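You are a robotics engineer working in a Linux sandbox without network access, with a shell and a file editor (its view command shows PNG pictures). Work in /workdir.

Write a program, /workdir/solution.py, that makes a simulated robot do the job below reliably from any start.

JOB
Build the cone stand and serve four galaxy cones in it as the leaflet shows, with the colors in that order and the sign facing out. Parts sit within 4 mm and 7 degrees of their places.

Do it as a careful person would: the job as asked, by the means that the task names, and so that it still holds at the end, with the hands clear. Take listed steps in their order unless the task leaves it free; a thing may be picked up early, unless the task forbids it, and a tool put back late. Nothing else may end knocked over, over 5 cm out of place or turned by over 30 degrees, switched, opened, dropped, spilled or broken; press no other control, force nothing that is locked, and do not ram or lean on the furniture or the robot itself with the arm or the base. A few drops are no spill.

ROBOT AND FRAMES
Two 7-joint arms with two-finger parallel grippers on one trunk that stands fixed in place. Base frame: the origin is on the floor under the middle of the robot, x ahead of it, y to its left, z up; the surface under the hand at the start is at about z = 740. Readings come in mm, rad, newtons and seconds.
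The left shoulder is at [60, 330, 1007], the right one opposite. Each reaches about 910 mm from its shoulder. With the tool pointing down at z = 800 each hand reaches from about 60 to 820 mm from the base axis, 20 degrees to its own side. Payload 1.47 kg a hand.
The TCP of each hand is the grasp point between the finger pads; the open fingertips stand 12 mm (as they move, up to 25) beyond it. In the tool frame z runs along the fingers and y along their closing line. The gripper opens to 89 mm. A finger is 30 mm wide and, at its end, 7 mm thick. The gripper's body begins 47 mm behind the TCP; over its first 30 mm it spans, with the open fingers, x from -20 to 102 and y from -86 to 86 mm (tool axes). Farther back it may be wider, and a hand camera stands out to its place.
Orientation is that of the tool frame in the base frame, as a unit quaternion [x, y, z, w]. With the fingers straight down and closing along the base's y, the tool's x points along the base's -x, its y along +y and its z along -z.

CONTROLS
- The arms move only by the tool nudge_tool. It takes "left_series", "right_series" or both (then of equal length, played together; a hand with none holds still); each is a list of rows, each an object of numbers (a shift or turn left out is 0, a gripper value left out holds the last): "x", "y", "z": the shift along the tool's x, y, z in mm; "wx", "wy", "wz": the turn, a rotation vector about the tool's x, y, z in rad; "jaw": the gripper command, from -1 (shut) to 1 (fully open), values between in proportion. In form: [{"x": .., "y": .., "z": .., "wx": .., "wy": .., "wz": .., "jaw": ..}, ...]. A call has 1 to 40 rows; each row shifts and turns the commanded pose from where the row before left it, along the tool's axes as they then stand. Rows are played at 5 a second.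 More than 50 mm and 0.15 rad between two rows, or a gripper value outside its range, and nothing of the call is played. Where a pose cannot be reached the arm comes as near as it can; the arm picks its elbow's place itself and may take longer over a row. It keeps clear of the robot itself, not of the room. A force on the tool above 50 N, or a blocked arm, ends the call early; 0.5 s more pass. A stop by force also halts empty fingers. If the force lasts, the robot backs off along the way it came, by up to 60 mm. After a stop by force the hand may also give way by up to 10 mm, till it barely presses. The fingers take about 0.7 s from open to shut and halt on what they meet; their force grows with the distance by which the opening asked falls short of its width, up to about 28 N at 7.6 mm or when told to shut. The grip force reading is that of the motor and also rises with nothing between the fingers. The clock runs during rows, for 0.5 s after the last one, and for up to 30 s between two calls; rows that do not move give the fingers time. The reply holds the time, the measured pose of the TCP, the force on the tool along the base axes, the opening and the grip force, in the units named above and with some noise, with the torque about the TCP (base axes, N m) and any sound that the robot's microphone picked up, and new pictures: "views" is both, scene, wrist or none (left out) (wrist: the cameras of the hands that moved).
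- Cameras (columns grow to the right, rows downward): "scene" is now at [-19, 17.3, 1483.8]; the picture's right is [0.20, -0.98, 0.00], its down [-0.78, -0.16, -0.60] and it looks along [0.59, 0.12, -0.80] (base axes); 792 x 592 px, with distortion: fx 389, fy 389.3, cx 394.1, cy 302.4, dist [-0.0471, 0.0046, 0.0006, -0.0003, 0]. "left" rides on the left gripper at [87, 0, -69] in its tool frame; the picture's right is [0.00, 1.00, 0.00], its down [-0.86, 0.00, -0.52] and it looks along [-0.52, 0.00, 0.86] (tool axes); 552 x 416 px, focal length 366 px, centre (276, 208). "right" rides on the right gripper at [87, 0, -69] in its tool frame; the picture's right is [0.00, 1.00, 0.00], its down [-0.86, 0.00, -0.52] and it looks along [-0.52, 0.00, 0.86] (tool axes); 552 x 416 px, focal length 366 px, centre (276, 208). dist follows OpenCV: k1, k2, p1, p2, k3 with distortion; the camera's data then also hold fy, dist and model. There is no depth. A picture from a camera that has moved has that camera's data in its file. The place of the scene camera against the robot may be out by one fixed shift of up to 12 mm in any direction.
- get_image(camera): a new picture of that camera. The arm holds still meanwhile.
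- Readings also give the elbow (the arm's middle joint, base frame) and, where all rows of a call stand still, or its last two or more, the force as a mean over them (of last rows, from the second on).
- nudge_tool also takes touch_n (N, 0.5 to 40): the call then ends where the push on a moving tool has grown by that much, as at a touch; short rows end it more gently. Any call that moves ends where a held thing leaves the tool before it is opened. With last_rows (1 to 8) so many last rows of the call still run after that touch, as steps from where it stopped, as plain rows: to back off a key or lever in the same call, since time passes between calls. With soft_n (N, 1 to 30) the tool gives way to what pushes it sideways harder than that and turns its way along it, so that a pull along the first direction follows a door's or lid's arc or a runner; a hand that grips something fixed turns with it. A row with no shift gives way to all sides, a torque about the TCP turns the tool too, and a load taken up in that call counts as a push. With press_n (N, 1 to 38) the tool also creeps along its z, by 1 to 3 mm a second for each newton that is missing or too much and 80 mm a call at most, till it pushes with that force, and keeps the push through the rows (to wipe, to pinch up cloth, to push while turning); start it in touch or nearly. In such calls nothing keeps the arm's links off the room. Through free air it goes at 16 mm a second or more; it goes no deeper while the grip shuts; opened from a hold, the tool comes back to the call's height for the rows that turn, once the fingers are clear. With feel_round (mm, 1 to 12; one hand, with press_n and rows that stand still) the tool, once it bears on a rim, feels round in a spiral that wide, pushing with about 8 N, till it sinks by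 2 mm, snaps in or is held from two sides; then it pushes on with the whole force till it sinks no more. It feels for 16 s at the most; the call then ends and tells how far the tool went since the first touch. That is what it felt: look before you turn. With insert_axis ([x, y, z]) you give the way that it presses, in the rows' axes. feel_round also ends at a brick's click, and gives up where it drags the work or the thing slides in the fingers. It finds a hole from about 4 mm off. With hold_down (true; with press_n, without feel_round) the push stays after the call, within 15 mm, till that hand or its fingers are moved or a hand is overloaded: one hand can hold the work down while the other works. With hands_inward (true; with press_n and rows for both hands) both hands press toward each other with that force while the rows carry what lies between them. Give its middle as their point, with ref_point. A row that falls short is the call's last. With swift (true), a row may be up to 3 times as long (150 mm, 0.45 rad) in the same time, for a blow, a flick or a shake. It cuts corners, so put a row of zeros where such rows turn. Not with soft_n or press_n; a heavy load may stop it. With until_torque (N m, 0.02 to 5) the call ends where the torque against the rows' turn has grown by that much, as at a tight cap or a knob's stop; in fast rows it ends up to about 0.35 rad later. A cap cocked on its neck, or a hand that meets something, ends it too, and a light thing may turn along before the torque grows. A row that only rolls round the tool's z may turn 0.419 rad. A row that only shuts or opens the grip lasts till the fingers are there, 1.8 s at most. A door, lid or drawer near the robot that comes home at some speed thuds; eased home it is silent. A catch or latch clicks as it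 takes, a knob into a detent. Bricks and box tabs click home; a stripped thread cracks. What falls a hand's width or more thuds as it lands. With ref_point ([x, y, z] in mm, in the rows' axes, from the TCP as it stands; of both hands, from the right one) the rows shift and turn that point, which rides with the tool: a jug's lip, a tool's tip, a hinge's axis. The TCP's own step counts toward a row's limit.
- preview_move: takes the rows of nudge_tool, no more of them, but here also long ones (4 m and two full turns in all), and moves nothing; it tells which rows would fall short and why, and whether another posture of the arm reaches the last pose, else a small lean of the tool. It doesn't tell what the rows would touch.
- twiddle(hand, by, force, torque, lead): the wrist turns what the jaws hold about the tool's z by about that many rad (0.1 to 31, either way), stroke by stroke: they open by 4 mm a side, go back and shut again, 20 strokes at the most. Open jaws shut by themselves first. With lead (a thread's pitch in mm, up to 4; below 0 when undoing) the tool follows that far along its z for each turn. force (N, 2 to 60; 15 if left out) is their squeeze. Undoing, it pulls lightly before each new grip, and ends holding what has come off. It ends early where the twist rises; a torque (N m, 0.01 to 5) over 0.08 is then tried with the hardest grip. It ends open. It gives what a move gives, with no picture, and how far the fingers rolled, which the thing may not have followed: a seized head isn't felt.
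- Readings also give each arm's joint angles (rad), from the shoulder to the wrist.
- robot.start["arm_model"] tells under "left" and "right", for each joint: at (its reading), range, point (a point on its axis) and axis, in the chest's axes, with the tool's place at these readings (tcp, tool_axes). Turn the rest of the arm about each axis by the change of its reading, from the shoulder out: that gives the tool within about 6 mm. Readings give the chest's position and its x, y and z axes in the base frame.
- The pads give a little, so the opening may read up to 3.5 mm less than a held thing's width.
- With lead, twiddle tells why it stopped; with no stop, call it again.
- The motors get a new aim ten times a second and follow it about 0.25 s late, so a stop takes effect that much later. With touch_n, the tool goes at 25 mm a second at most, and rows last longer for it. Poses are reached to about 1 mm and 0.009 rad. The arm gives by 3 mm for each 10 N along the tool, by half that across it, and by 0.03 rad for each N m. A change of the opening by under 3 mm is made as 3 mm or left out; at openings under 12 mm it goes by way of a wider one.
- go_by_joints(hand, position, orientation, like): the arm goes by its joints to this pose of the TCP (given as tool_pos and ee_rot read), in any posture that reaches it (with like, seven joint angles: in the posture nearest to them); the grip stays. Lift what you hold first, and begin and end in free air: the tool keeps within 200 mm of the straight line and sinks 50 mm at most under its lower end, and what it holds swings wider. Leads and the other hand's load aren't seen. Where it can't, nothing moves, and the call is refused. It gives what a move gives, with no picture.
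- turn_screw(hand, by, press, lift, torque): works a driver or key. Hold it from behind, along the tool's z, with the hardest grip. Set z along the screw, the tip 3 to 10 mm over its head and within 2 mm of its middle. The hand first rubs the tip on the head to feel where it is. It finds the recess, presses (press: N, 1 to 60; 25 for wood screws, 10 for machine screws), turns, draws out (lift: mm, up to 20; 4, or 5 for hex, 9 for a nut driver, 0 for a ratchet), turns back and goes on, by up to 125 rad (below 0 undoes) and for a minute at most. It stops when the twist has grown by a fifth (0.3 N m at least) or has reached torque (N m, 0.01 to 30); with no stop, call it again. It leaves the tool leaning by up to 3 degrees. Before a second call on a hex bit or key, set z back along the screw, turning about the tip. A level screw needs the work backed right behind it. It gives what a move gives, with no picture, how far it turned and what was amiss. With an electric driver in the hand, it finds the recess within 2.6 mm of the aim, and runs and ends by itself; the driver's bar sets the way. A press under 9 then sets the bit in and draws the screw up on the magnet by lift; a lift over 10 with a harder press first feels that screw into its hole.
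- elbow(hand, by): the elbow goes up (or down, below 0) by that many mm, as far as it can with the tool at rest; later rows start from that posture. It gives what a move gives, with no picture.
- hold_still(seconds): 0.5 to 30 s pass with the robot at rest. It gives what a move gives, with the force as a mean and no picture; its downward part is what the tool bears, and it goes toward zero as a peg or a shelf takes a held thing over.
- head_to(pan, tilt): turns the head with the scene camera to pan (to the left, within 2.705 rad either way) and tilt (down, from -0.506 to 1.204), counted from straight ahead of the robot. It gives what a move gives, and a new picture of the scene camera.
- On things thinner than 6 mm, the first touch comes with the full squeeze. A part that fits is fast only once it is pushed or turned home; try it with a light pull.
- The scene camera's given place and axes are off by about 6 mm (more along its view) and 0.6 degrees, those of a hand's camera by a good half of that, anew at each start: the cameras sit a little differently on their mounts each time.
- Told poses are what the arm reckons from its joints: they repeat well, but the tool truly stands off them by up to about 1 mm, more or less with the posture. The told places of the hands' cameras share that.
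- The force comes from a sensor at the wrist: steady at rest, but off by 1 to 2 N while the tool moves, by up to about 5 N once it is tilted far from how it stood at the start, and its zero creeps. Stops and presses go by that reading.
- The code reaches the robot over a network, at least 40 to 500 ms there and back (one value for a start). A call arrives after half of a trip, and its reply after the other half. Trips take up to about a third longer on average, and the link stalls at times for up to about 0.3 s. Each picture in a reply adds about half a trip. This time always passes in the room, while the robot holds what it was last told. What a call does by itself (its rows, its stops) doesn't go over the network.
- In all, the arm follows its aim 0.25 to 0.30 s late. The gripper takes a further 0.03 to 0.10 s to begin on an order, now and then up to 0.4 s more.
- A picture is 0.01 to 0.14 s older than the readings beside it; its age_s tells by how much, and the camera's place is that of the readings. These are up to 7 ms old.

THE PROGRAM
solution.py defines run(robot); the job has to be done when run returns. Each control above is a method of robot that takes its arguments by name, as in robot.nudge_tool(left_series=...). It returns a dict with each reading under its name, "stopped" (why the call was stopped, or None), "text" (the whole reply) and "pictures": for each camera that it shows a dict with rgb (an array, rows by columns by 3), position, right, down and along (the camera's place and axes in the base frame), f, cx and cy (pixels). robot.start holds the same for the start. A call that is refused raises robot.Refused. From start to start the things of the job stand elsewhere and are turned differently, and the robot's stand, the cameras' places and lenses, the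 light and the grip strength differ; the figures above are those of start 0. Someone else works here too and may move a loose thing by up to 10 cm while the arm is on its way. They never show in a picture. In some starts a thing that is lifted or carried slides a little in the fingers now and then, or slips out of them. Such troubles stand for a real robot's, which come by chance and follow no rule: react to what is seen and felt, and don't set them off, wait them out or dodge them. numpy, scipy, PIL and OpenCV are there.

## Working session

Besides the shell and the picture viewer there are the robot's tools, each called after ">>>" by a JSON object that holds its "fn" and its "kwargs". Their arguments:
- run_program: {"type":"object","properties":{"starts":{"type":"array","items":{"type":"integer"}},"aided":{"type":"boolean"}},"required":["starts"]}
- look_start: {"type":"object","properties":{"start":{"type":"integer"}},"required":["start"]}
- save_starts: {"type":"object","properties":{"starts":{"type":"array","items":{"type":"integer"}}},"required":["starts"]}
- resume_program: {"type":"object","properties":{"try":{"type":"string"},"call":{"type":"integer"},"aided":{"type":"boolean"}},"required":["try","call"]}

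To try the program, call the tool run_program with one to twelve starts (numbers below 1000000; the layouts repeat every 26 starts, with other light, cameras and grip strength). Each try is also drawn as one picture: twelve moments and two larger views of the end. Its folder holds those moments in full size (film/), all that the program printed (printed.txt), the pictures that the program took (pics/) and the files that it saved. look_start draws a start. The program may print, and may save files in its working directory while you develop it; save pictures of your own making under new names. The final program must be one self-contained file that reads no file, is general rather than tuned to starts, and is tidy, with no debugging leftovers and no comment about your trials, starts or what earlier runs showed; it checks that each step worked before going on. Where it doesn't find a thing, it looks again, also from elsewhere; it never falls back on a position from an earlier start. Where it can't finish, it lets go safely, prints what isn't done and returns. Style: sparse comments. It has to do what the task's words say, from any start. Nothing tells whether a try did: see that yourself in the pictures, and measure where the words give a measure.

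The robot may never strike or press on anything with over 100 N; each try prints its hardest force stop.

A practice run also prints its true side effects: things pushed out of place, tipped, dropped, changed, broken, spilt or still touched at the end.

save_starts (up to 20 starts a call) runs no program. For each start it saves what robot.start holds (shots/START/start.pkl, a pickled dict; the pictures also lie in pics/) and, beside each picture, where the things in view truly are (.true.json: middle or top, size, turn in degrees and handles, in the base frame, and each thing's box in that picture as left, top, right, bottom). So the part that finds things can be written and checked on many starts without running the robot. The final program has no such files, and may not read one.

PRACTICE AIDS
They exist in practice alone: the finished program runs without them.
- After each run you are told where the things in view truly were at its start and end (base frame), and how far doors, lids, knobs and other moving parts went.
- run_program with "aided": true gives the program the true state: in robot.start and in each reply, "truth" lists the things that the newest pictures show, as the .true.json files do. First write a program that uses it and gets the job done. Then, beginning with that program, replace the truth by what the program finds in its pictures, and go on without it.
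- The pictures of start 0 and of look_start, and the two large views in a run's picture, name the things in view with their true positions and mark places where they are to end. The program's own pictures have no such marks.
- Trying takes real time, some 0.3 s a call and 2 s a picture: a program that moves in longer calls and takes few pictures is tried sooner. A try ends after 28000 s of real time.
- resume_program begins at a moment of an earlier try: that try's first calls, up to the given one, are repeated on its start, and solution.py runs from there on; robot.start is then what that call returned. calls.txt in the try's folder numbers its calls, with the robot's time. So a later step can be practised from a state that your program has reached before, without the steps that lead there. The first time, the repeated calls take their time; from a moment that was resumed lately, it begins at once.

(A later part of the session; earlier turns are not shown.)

```bash
cd /workdir/dev; wc -l src/*.py; cat src/a_*.py src/b_*.py src/c_*.py
```

```text
  145 src/a_geometry.py
  172 src/b_models.py
  249 src/c_vision.py
  149 src/d_search.py
  236 src/e_arm.py
  206 src/f_grips.py
  237 src/g_table.py
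  371 src/h_job.py
 1765 total
"""Builds the cone stand and serves four galaxy cones in it. Lengths are in mm."""
import collections
import contextlib
import itertools

import cv2
import numpy as np
from scipy.optimize import least_squares, linear_sum_assignment
from scipy.spatial.transform import Rotation

TABLE = 740.0
UP = np.array([0.0, 0.0, 1.0])
HANDS = ("left", "right")


class Trouble(Exception):
    """Something didn't go as planned; the step is to be looked at and tried again."""


class NoWay(Trouble):
    """The hand has no clear way on, and has touched nothing."""


class Stuck(Exception):
    """The job can't be finished."""


# ---------------------------------------------------------------- geometry

def unit(v):
    v = np.asarray(v, float)
    return v / np.maximum(np.linalg.norm(v, axis=-1, keepdims=True), 1e-12)


def pose(R=np.eye(3), p=(0, 0, 0)):
    R, p = np.asarray(R, float), np.asarray(p, float)
    T = np.zeros(np.broadcast_shapes(R.shape[:-2], p.shape[:-1]) + (4, 4))
    T[..., :3, :3], T[..., :3, 3], T[..., 3, 3] = R, p, 1
    return T


def shift(x=0, y=0, z=0):
    return pose(p=np.stack(np.broadcast_arrays(x, y, z), -1))


def turn(axis, degrees):
    v = np.radians(np.asarray(degrees, float))[..., None] * np.eye(3)["xyz".index(axis)]
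    return pose(Rotation.from_rotvec(v.reshape(-1, 3)).as_matrix().reshape(v.shape + (3,)))


def twist(d):
    return pose(Rotation.from_rotvec(d[3:6]).as_matrix(), d[:3])


def untwist(T):
    return np.r_[T[:3, 3], Rotation.from_matrix(T[:3, :3]).as_rotvec()]


def inverse(T):
    R = np.swapaxes(T[..., :3, :3], -1, -2)
    return pose(R, -(R @ T[..., :3, 3:])[..., 0])


def carry(T, points):
    return np.asarray(points) @ np.swapaxes(T[..., :3, :3], -1, -2) + T[..., None, :3, 3]


def moved(T, by):
    return pose(p=by) @ T


def frame(z, x, p=(0, 0, 0)):
    z, x = unit(z), np.asarray(x, float)
    x = unit(x - z * (x @ z) + 1e-6 * np.cross(z, [0.3, 0.5, 0.8]))
    return pose(np.c_[x, np.cross(z, x), z], p)


def heading(v):
    return np.degrees(np.arctan2(v[..., 1], v[..., 0]))


def angle(u, v):
    return np.degrees(np.arccos(np.clip((unit(u) * unit(v)).sum(-1), -1, 1)))


def distance(A, B):
    return np.linalg.norm(A[..., :3, 3] - B[..., :3, 3], axis=-1)


def grid(*axes):
    return np.stack(np.meshgrid(*axes, indexing="ij"), -1).reshape(-1, len(axes)).astype(float)


def ring(radius, z=0.0, count=24, x=0.0, y=0.0):
    a = np.arange(count) * 2 * np.pi / count
    return np.c_[x + radius * np.cos(a), y + radius * np.sin(a), np.full(count, z)]


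def spaced(low, high, step):
    return np.linspace(low, high, max(2, int(np.ceil((high - low) / step)) + 1))


def scattered(points, count):
    """Some of the points, as far from each other as may be."""
    chosen, gaps = [], np.linalg.norm(points - points.mean(0), axis=1)
    for _ in range(count):
        chosen.append(points[gaps.argmax()])
        gaps = np.minimum(gaps if len(chosen) > 1 else np.inf, np.linalg.norm(points - chosen[-1], axis=1))
    return np.array(chosen)


class Box:
    def __init__(self, x, y, z, corner=0.0):
        self.low, self.high = np.array([x, y, z], float).T
        self.corners = np.unique(np.vstack([
            ring(corner, h, 16, a, b) for a in (x[0] + corner, x[1] - corner)
            for b in (y[0] + corner, y[1] - corner) for h in z]), axis=0)

    def gap(self, points):
        d = np.maximum(self.low - points, points - self.high)
        return np.linalg.norm(np.maximum(d, 0), axis=-1) + np.minimum(d.max(-1), 0)

    def skin(self, step):
        points = grid(*[spaced(a, b, step) for a, b in zip(self.low, self.high)])
        return points[self.gap(points) > -1e-6]


class Lathe:
    """A convex body of revolution about z, given as (height, radius) pairs."""

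    def __init__(self, *profile):
        self.h, self.r = np.array(sorted(profile), float).T
        self.low = np.array([-self.r.max(), -self.r.max(), self.h[0]])
        self.high = np.array([self.r.max(), self.r.max(), self.h[-1]])
        self.corners = np.vstack([ring(r, h, 48) for h, r in profile])

    def gap(self, points):
        r, h = np.hypot(points[..., 0], points[..., 1]), points[..., 2]
        slope = np.diff(self.r) / np.diff(self.h)
        side = ((r[..., None] - self.r[:-1] - slope * (h[..., None] - self.h[:-1])) / np.hypot(1, slope)).max(-1)
        return np.maximum(side, np.maximum(self.h[0] - h, h - self.h[-1]))

    def skin(self, step):
        rings = [(np.interp(h, self.h, self.r), h) for h in spaced(self.h[0], self.h[-1], step)]
        return np.vstack([ring(r, h, max(6, int(6.3 * r / step))) for r, h in rings])
# ---------------------------------------------------------------- what the things look like

class Model:
    """solids: convex pieces, of which the first few are shown as an outline; rims: (loop, normal, cue) of inner
    edges; probes: for a flat thing, points on it and points beside it."""

    def __init__(self, cue, solids, rims=(), shown=None, probes=None, edge=None):
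        self.cue, self.edge, self.solids, self.rims, self.shown = cue, edge or cue, solids, rims, solids[:shown]
        self.skin = np.vstack([s.skin(5.0) for s in solids])
        self.radius = np.linalg.norm(self.skin, axis=1).max()
        self.shell = scattered(self.skin, 160)
        self.bounds = grid(*zip(self.skin.min(0), self.skin.max(0)))
        if probes is None:
            self.hull = scattered(np.vstack([s.corners for s in self.shown]), 32)
            probes = scattered(np.vstack([s.skin(3.0) for s in self.shown]), 40) * [0.6, 0.6, 0.8], None
        self.core, self.beside = probes


def loop(x, y, z):
    return np.array([[x[0], y[0], z], [x[1], y[0], z], [x[1], y[1], z], [x[0], y[1], z]], float)


def plate(x, y, z, holes=()):
    """Probes of a plate with wide holes at these x."""
    def patch(margin):
        return grid(spaced(x[0] - margin, x[1] + margin, 24), spaced(y[0] - margin, y[1] + margin, 24), [z])

    inside, outside = patch(-4), patch(9)
    outside = outside[Box(x, y, (z - 1, z + 1)).gap(outside) > 0]
    for hole in holes:
        inside = inside[np.hypot(inside[:, 0] - hole, inside[:, 1]) > 22.5]
        outside = np.vstack([outside, ring(9, z, 4, hole)])
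    return inside, outside


PILLAR_X, CONE_X, ROW_Y, SLOT_Y = (-148, 148), (-102, -34, 34, 102), 14, -42
RACK_X, WAFER_X, BLOCK_X = (-111, -37, 37, 111), (-35, 1, 37, 73), (-135.5, -83.5)
COLOURS = {"blue": (-0.41, -0.86), "pink": (0.44, -0.58), "black": (-0.15, -0.46), "purple": (0.22, -0.90)}
FIXTURES = ("leaflet", "base", "cone board", "topping board")
FLAT = (*FIXTURES, "rail", "sign")
TWO_ENDED = ("pillar", "wafer", "rail")
SOLID = ("ball", "cone", "pillar")
LEAFLET_DOTS = (96.3, 120.5, 144.7, 168.8)
LEAN = np.radians(28.0)
PAGE = frame([-np.cos(LEAN), 0, np.sin(LEAN)], [0, -1, 0], [0, 0, 2])

MODELS = {
    "base": Model("wood", [Box((-170, 170), (-58, 58), (-9, 9), 10)],
                  [(ring(5.5, 9, 24, x, ROW_Y), UP, "dark") for x in PILLAR_X + CONE_X]
                  + [(loop((-45.75, 45.75), (SLOT_Y - 3.5, SLOT_Y + 3.5), 9), UP, "dark")],
                  probes=plate((-170, 170), (-58, 58), 9)),
    "rail": Model("wood", [Box((-165, 165), (-27, 27), (-4, 4), 10)],
                  [(ring(5.6, 4, 24, x), UP, "any") for x in PILLAR_X]
                  + [(ring(20.5, 4, 48, x), UP, "any") for x in CONE_X],
                  probes=plate((-165, 165), (-27, 27), 4, CONE_X)),
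    "sign": Model("sign", [Box((-45, 45), (-3, 3), (-26, 26))], [(loop((-45, 45), (-3, 3), 26), UP, "any")], edge="any"),
    "pillar": Model("wood", [Lathe((-33, 11), (-21, 11), (-16, 9)), Lathe((-16, 9), (16, 9)),
                             Lathe((16, 9), (21, 11), (33, 11)),
                             Lathe((-42, 3.8), (-40, 5), (-33, 5)), Lathe((33, 5), (40, 5), (42, 3.8))],
                    [(ring(5, 40 * end, 24), UP * end, "light") for end in (1, -1)], shown=3),
    "cone": Model("cone", [Lathe((-57.5, 1.8), (-56, 3.4), (50, 24.2), (57.5, 25.1))],
                  [(ring(25.1, 57.5, 48), UP, "any"), (ring(22.6, 57.5, 48), UP, "dark")]),
    "ball": Model("ball", [Lathe((-22.5, 16), (-13.5, 26), (-11, 26.7), (-2, 25.5), (4, 24.5), (11, 21.9), (17, 17.7),
                                 (21, 12.7), (23.3, 7.7))], [(ring(7.4, 23.3, 32), UP, "dark")]),
    "wafer": Model("any", [Lathe((-37.5, 5.5), (37.5, 5.5))], [(ring(5.5, 37.5, 24), UP, "cap")]),
    "cone board": Model("any", [Box((-155, 155), (22, 78), (62, 68), 8), Box((-165, 165), (-90, 91), (0, 6), 8),
                                Box((-155, 155), (22, 78), (6, 12)),
                                *[Box((x - 4, x + 4), (24, 76), (6, 62)) for x in (-150, 150)],
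                                *[Box((x - 5, x + 5), (-86, -17), (6, 20)) for x in (-68, 68)],
                                *[Box((x - 5, x + 5), y, (20, 26)) for x in (-68, 68) for y in ((-86, -80), (-23, -17))]],
                        [(ring(16, 68, 40, x, 50), UP, "any") for x in RACK_X], shown=1),
    "topping board": Model("metal", [Box((-160, 119.5), (4, 76), (6, 9), 10), Box((-166, 166), (-82, 83), (0, 6), 8),
                                     Box((-156, -63), (-64, -32), (6, 18)), Box((-51, 89), (-64, -32), (6, 30)),
                                     Box((134, 158), (-68, 38), (6, 18))],
                           [(ring(5.6, 18, 24, x, -48), UP, "dark") for x in BLOCK_X], shown=1,
                           probes=plate((-160, 119.5), (4, 76), 9)),
    "leaflet": Model("paper", [Box((0, 202), (-212, 212), (0, 3))]
                     + [Box((h * np.tan(LEAN), 202), (-212, 212), (h, h + 19)) for h in range(0, 250, 19)],
                     [(carry(PAGE, loop((-212, 212), (0, 297), 0)), PAGE[:3, 2], "paper")], shown=0,
                     probes=(carry(PAGE, grid(spaced(-207, 207, 23), [5, 12, 85], [0])),
                             np.vstack([grid([-12, -5], spaced(-200, 200, 40), [0]),
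                                        carry(PAGE, grid([-226, -218, 218, 226], [5, 20, 35, 50], [0]))]))),
}


class Thing:
    def __init__(self, kind, T, colour=None):
        self.kind, self.T, self.colour, self.model = kind, T, colour, MODELS[kind]

    def __str__(self):
        return f"{self.colour} {self.kind}" if self.colour else self.kind

    @property
    def p(self):
        return self.T[:3, 3]

    @property
    def axis(self):
        return self.T[:3, 2]

    def at(self, T):
        return Thing(self.kind, T, self.colour)

    def gap(self, points):
        local = (points - self.p) @ self.T[:3, :3]
        return np.min([s.gap(local) for s in self.model.solids], 0)


def clearance(points, things, limit=20.0):
    """Distance of each point from the table and the things, up to a limit."""
    flat = points.reshape(-1, 3)
    gaps = np.minimum(flat[:, 2] - TABLE, limit)
    low, high = flat.min(0), flat.max(0)
    for thing in things:
        extent = carry(thing.T, thing.model.bounds)
        a, b = extent.min(0) - limit, extent.max(0) + limit
        if (a < high).all() and (b > low).all():
            near = np.flatnonzero(flat[:, 2] < b[2])
            near = near[((flat[near] > a) & (flat[near] < b)).all(1)]
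            if len(near):
                gaps[near] = np.minimum(gaps[near], thing.gap(flat[near]))
    return gaps.reshape(points.shape[:-1])


# ---------------------------------------------------------------- the gripper

OPEN = 88.9
CAMERA = frame([-0.517, 0, 0.856], [0, 1, 0], [87, 0, -70])
HAND_BODY = [Box((-22, 22), (-54, 54), (-75, -47)), Box((-30, 30), (-54, 54), (-110, -75)),
             Box((-38, 38), (-54, 54), (-175, -110)), Box((-57, -30), (-22, 22), (-130, -76)),
             Box((72, 112), (-15, 15), (-112, -62)), Box((38, 75), (-7, 7), (-135, -95))]


def fingertip(gap):
    """How far the fingertips stand beyond the TCP at this opening."""
    return np.sqrt(55.0 ** 2 - (gap / 2 - 9) ** 2) - 30.0


def finger_boxes(gap):
    tip, g = fingertip(gap), gap / 2
    boxes = [((-15.5, 15.5), (g, g + 7), (tip - 18, tip)), ((-15.5, 15.5), (g, g + 10), (tip - 37, tip - 18)),
             ((-15.5, 15.5), (g, g + 18), (tip - 46, tip - 37)), ((-12, 12), (g + 2, g + 26), (tip - 54, tip - 46)),
             ((-12, 12), (g + 2, g + 35), (tip - 64, tip - 54)), ((-7, 7), (g + 10, g + 43), (-90, tip - 64))]
    return [Box(x, sorted(side * np.array(y)), z) for x, y, z in boxes for side in (1, -1)]


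def outer_skin(boxes, step):
    points = np.vstack([box.skin(step) for box in boxes])
    points = points[np.min([box.gap(points) for box in boxes], 0) > -1e-6]
    return points[np.unique((points / (0.45 * step)).round(), axis=0, return_index=True)[1]]


BODY_SKIN = outer_skin(HAND_BODY, 19.0)
FINGER_SKIN = np.vstack([outer_skin(finger_boxes(0)[0:4:2], 9.5), outer_skin(finger_boxes(0)[4::2], 16.0)])
FINGER_SKIN[:, 2] -= fingertip(0)
SKIN_MARGIN = np.r_[np.tile(np.where(FINGER_SKIN[:, 2] < -38, 2.0, 0.0), 2), np.full(len(BODY_SKIN), 5.0)]


def hand_skin(gap):
    """Points on the gripper in the tool frame, for one opening or many."""
    gap = np.asarray(gap, float)[..., None]
    finger = FINGER_SKIN + np.stack([0 * gap, gap / 2, fingertip(gap)], -1)
    body = np.broadcast_to(BODY_SKIN, gap.shape[:-1] + BODY_SKIN.shape)
    return np.concatenate([finger, finger * [1, -1, 1], body], -2)


HAND_CORNERS = np.unique([(hand_skin(gap) @ ring(1, rise, 16).T).argmax(0) for gap in (10, 55, OPEN)
                          for rise in (0, 0.3, 0.7, 1.5, 5)])


def hand_room(T, gap, things, limit=15.0):
    return (clearance(carry(T, hand_skin(gap)), things, limit + 5) - SKIN_MARGIN).min(-1)
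# ---------------------------------------------------------------- pictures

class View:
    """A picture with its camera. mount is the camera's true place in the frame of its told place."""

    def __init__(self, picture, mount, side=None, gap=None):
        self.told = frame(picture["along"], picture["right"], picture["position"])
        self.tool, self.side, self.gap = self.told @ inverse(CAMERA), side, gap
        self.f = np.array([picture["f"], picture.get("fy", picture["f"])])
        self.centre = np.array([picture["cx"], picture["cy"]]) - 0.5
        rgb = np.ascontiguousarray(picture["rgb"], np.uint8)
        if picture.get("dist") is not None:
            K = np.array([[self.f[0], 0, self.centre[0]], [0, self.f[1], self.centre[1]], [0, 0, 1]])
            rgb = cv2.undistort(rgb, K, np.array(picture["dist"], float))
        self.rgb = cv2.GaussianBlur(rgb.astype(np.float32), (0, 0), 0.6)
        self.size = np.array(rgb.shape[1::-1])
        log = np.log(cv2.GaussianBlur(self.rgb, (0, 0), 0.8) + 4)
        tints = np.dstack([log[..., 0] - log[..., 1], log[..., 1] - log[..., 2], log[..., 1]])
        self.tints = tints - self.table_tint(tints)
        self.maps = {}
        self.remount(mount)

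    @staticmethod
    def table_tint(tints):
        samples, usual = tints[::4, ::4].reshape(-1, 3), np.array([0.23, 0.44, 4.97])
        mode = usual
        for _ in range(8):
            w = np.exp(-0.5 * (((samples - mode) / [0.05, 0.07, 0.3]) ** 2).sum(1))
            mode = (w @ samples + 100 * usual) / (w.sum() + 100)
        return mode.astype(np.float32)

    def remount(self, mount):
        """Sets the camera's place, and the mask of where the fingers don't cover the picture."""
        self.T = self.told @ mount
        mask = np.zeros(self.size[::-1], np.uint8)
        if self.gap is not None:
            for box in finger_boxes(self.gap)[:8]:
                corners = self.project(carry(self.tool, box.corners))
                cv2.fillConvexPoly(mask, cv2.convexHull(corners.astype(np.int32)), 1)
            rough = np.allclose(mount, np.eye(4))
            mask = cv2.dilate(mask, cv2.getStructuringElement(cv2.MORPH_ELLIPSE, (41, 41) if rough else (11, 11)))
        mask[:3], mask[-3:], mask[:, :3], mask[:, -3:] = 1, 1, 1, 1
        self.free = (1 - mask).astype(np.float32)

    def without(self, things):
        """The mask of what is in view, less the things."""
        mask = np.zeros(self.size[::-1], np.uint8)
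        for thing in things:
            for solid in thing.model.shown or thing.model.solids:
                corners = np.clip(self.project(carry(thing.T, solid.corners)), -2e4, 2e4)
                cv2.fillConvexPoly(mask, cv2.convexHull(corners.astype(np.int32)), 1)
        return self.free * (1 - cv2.dilate(mask, np.ones((5, 5), np.uint8)))

    def project(self, points):
        local = (points - self.T[:3, 3]) @ self.T[:3, :3]
        return local[..., :2] / np.maximum(local[..., 2:], 5.0) * self.f + self.centre

    def project_poses(self, T, points):
        """The points of a thing at each of many poses, as complex pixel places."""
        local = (inverse(self.T) @ T)[:, :3].reshape(-1, 4) @ np.c_[points, np.ones(len(points))].T
        x, y, z = local.astype(np.float32).reshape(len(T), 3, -1).transpose(1, 0, 2)
        scale, f, centre = 1 / np.maximum(z, 5), self.f.tolist(), self.centre.tolist()
        return x * scale * f[0] + centre[0] + 1j * (y * scale * f[1] + centre[1])

    def ray(self, uv):
        d = (np.asarray(uv, float) - self.centre) / self.f
        return unit(np.concatenate([d, np.ones(d.shape[:-1] + (1,))], -1) @ self.T[:3, :3].T)

    def on_level(self, uv, z):
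        d, eye = self.ray(uv), self.T[:3, 3]
        return eye + d * ((z - eye[2]) / np.minimum(d[..., 2:], -1e-3))

    def pick(self, image, uv):
        u, v = np.moveaxis(np.clip(np.rint(uv), 0, self.size - 1).astype(int), -1, 0)
        return image[v, u]

    def cue(self, name):
        """A map that is above 0 on the named material, and about 1 where that is plain."""
        if name not in self.maps:
            a, b, light = np.moveaxis(self.tints, -1, 0)
            red = a - 0.35 * b
            terms = {
                "cone": lambda: [(b + 0.5 * a - 0.34) / 0.12, (0.15 - red - 0.1 * np.minimum(light, 0)) / 0.06],
                "wood": lambda: [(red - 0.07 * np.maximum(light, -0.8) - 0.085) / 0.05, (b + 0.32) / 0.1,
                                 (0.38 - b) / 0.08, (0.36 - red) / 0.06],
                "ball": lambda: [np.maximum(np.minimum(-b - 0.26, -light - 0.35), np.minimum(-b - 0.3, red - 0.12))
                                 / 0.12],
                "metal": lambda: [(-b - 0.13) / 0.08, (0.06 - red) / 0.05, (light + 0.75) / 0.2],
                "paper": lambda: [(-b - 0.08) / 0.08, (0.04 - red) / 0.05, (light + 0.25) / 0.2],
                "sign": lambda: [np.maximum(self.cue("paper"), self.cue("ball"))],
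                "cap": lambda: [(red - 0.12) / 0.06, (b + 0.25) / 0.1],
                "stripes": lambda: [cv2.dilate(cv2.morphologyEx(light, cv2.MORPH_BLACKHAT, np.ones((7, 7))),
                                               np.ones((9, 9))) / 0.12 - 1],
                "dark": lambda: [-light / 0.4],
                "light": lambda: [light / 0.4],
            }[name]()
            self.maps[name] = np.min(terms, 0).astype(np.float32)
        return self.maps[name]

    def hidden(self, points, things):
        """Which points lie behind one of the things."""
        rays = unit(self.T[:3, 3] - points)
        steps = np.r_[2:30:3.0, 30:90:5.0, 90:300:14.0]
        steps = steps[steps < np.linalg.norm(self.T[:3, 3] - points, axis=1).min() - 20]
        if not len(steps):
            return np.zeros(len(points), bool)
        return (clearance(points[:, None] + rays[:, None] * steps[:, None], things, 2.0) < 0).any(1)

    def agrees(self, other, thing):
        """Whether a thing in this picture shows at the very same pixels in another."""
        mask = cv2.erode(self.free - self.without([thing]), np.ones((9, 9))) > 0
        lights = [np.log(view.rgb.sum(2) + 30) for view in (self, other)]
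        a, b = [cv2.GaussianBlur(light, (0, 0), 1) - cv2.GaussianBlur(light, (0, 0), 2.7) for light in lights]
        scores = [unit(a[mask]) @ unit(np.roll(b, rows, 0)[mask]) for rows in range(-18, 19, 3)]
        return scores[6] >= max(*scores, 0.3)

    def edges(self, uv, normals, cue, reach):
        """Offset along each normal to the likeliest edge, and that edge's strength."""
        s = np.arange(-reach - 4, reach + 4.1, 0.5)
        at = (uv[:, None] + normals[:, None] * s[:, None]).astype(np.float32)
        rgb = cv2.remap(self.rgb, at, None, cv2.INTER_LINEAR, borderMode=cv2.BORDER_REPLICATE)
        free = cv2.remap(self.free, at, None, cv2.INTER_NEAREST)
        slope = np.linalg.norm(rgb[:, 2:] - rgb[:, :-2], axis=2)
        k = np.arange(7, len(s) - 7)
        peak = (slope[:, k - 1] >= slope[:, k - 2]) & (slope[:, k - 1] > slope[:, k])
        strength = np.tanh(slope[:, k - 1] / (0.12 * rgb[:, k].mean(2) + 4))
        if cue != "any":
            c = cv2.remap(self.cue(cue), at, None, cv2.INTER_LINEAR, borderMode=cv2.BORDER_REPLICATE)
            if cue in ("dark", "light"):
                strength = np.sqrt(strength) * np.clip((c[:, k - 4] - c[:, k + 4]) / 0.7, 0, 1)
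            else:
                c = np.clip(c, -1.5, 1.5)
                inner, outer = (c[:, k - 3] + c[:, k - 6]) / 2, (c[:, k + 3] + c[:, k + 6]) / 2
                strength = np.maximum(np.sqrt(strength) * np.clip((inner - outer) / 1.4, 0, 1),
                                      0.6 * strength * (inner > 0) * (outer > -0.5))
        strength = strength * peak * free[:, k]
        best = (strength * np.exp(-0.5 * (s[k] / (0.8 * reach)) ** 2)).argmax(1)
        rows = np.arange(len(uv))
        before, here, after = (slope[rows, k[best] - 1 + i] for i in (-1, 0, 1))
        fine = 0.25 * (before - after) / np.minimum(before - 2 * here + after, -1e-6)
        return s[k[best]] + np.clip(fine, -0.25, 0.25), strength[rows, best]


def trace(points, view, step=3.0):
    """Evenly spaced points along the convex outline of some points, with outward normals in the picture."""
    uv = view.project(points)
    order = cv2.convexHull(uv.astype(np.float32), returnPoints=False)[:, 0]
    order = np.r_[order, order[0]]
    sides = np.diff(uv[order], axis=0)
    ends = np.r_[0, np.cumsum(np.linalg.norm(sides, axis=1))]
    normals = unit(sides[:, ::-1] * [1, -1])
    at = np.arange(step / 2, ends[-1], max(step, ends[-1] / 400))
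    i = np.clip(np.searchsorted(ends, at) - 1, 0, len(sides) - 1)
    depth = np.maximum((points[order] - view.T[:3, 3]) @ view.T[:3, 2], 5.0)
    t = (at - ends[i]) / np.maximum(ends[i + 1] - ends[i], 1e-9)
    t = (t * depth[i] / (t * depth[i] + (1 - t) * depth[i + 1]))[:, None]
    return points[order[i]] * (1 - t) + points[order[i + 1]] * t, normals[i], uv[order]


def outline(thing, view, others=()):
    """The thing's edges that this view should show, as (points, normals, cue) groups."""
    model, groups = thing.model, []
    if not view.pick(view.free, view.project(carry(thing.T, model.core))).any():
        return []
    pieces = [trace(carry(thing.T, s.corners), view) for s in model.shown]
    for i, (points, normals, _) in enumerate(pieces):
        uv, keep = view.project(points) + normals, np.ones(len(points), bool)
        for j, (_, _, hull) in enumerate(pieces):
            if i != j:
                outward = np.diff(hull, axis=0)[:, ::-1] * [1, -1]
                keep &= ((uv[:, None] - hull[:-1]) * outward).sum(2).max(1) > 0
        groups.append((points[keep], normals[keep], model.edge))
    for rim, normal, cue in model.rims:
        rim = carry(thing.T, rim)
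        if angle(thing.T[:3, :3] @ normal, view.T[:3, 3] - rim.mean(0)) < 78:
            points, normals, _ = trace(rim, view, 2.0 if cue == "dark" else 3.0)
            empty = clearance(points, others if cue == "dark" else (), 2.0) > 1.5 * (cue == "dark")
            groups.append((points[empty], normals[empty], cue))
    visible = []
    for points, normals, cue in groups:
        keep = view.pick(view.free, view.project(points)) > 0
        if keep.any():
            keep[keep] = ~view.hidden(points[keep], others)
        if keep.any():
            visible.append((points[keep], normals[keep], cue))
    return visible


def match(group, view, others, reach):
    """Edge points of some things, their normals, the offsets to the edges seen, and the strengths of those."""
    found = [(points, normals, *view.edges(view.project(points), normals, cue, reach)) for thing in group
             for points, normals, cue in outline(thing, view, [t for t in (*others, *group) if t is not thing])]
    return [np.concatenate(column) for column in zip(*found)]


NUDGES = np.array([twist(d) for d in np.eye(6) * 1e-4])


def fit(thing, views, spread, others=(), reaches=(10, 6, 4, 3, 2), riders=()):
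    """Moves the thing, and the riders with it, onto the edges seen. spread: how far it may move along and about its
    own axes (mm, degrees). Returns the fitted thing, the share of the edge points in view that were found, and how
    many are in view."""
    T, prior = thing.T, 1 / np.r_[spread[:3], np.radians(spread[3:]), 0.4] ** 2
    for reach in reaches:
        group, rows = [part.at(T @ inverse(thing.T) @ part.T) for part in (thing, *riders)], []
        for view in views:
            found = match(group, view, others, reach)
            if found:
                points, normals, offset, strength = found
                nudged = view.project(carry(T @ NUDGES @ inverse(T), points)) - view.project(points)
                rows.append(np.c_[(nudged * normals).sum(2).T * 1e4, np.ones(len(points)), offset, strength,
                                  np.full(len(points), min(0.3, 40 / len(points)))])
        if not rows:
            return thing, 0.0, 0
        rows = np.vstack(rows)
        J, (offset, strength, weight) = rows[:, :7], rows[:, 7:].T
        drift, step = np.r_[untwist(inverse(thing.T) @ T), 0], np.zeros(7)
        for scale in np.linspace(reach, max(0.6, reach / 5), 5):
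            w = weight * strength / (1 + ((offset - J @ step) / scale) ** 2) ** 2 / max(0.7, reach / 3) ** 2
            step = np.linalg.solve(J.T @ (J * w[:, None]) + np.diag(prior), J.T @ (w * offset) - prior * drift)
        T = T @ twist(step)
    return thing.at(T), np.mean((np.abs(offset - J @ step) < 1.3) & (strength > 0.25)), len(rows)


def calibrate(base, views):
    """The camera's mount and the base's pose that explain the base's edges in all of one hand's views."""
    sights = []
    for view in views:
        seen, share, count = fit(base, [view], (8, 8, 8, 1.5, 1.5, 2), reaches=(14, 10, 6, 4, 3, 2))
        if share > 0.6 and count > 300:
            points, normals, offset, strength = match([seen], view, (), 2)
            good = strength > 0.25
            target = ((view.project(points) * normals).sum(1) + offset)[good]
            sights.append((view, carry(inverse(seen.T), points[good]), normals[good], target))
    if len(sights) < 3:
        raise Stuck("a hand camera could not be checked against the base")
    spread = np.r_[5, 5, 0.5, 1e-3, 1e-3, 0.05, 3, 3, 6, [0.01] * 3, 0.5, ([0.4] * 3 + [6e-4] * 3) * len(sights)]

    def errors(x):
        d, out = x * spread, [x]
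        for i, (view, local, normals, target) in enumerate(sights):
            camera = view.told @ twist(d[13 + 6 * i:19 + 6 * i]) @ twist(d[6:12])
            points = carry(inverse(camera) @ base.T @ twist(d[:6]), local)
            miss = ((points[:, :2] / points[:, 2:] * view.f + view.centre) * normals).sum(1) + d[12] - target
            out.append(miss / np.sqrt(1 + np.abs(miss) / 0.5) / 0.6)
        return np.concatenate(out)

    d = least_squares(errors, np.zeros(len(spread))).x * spread
    return twist(d[6:12]), base.T @ twist(d[:6])
```

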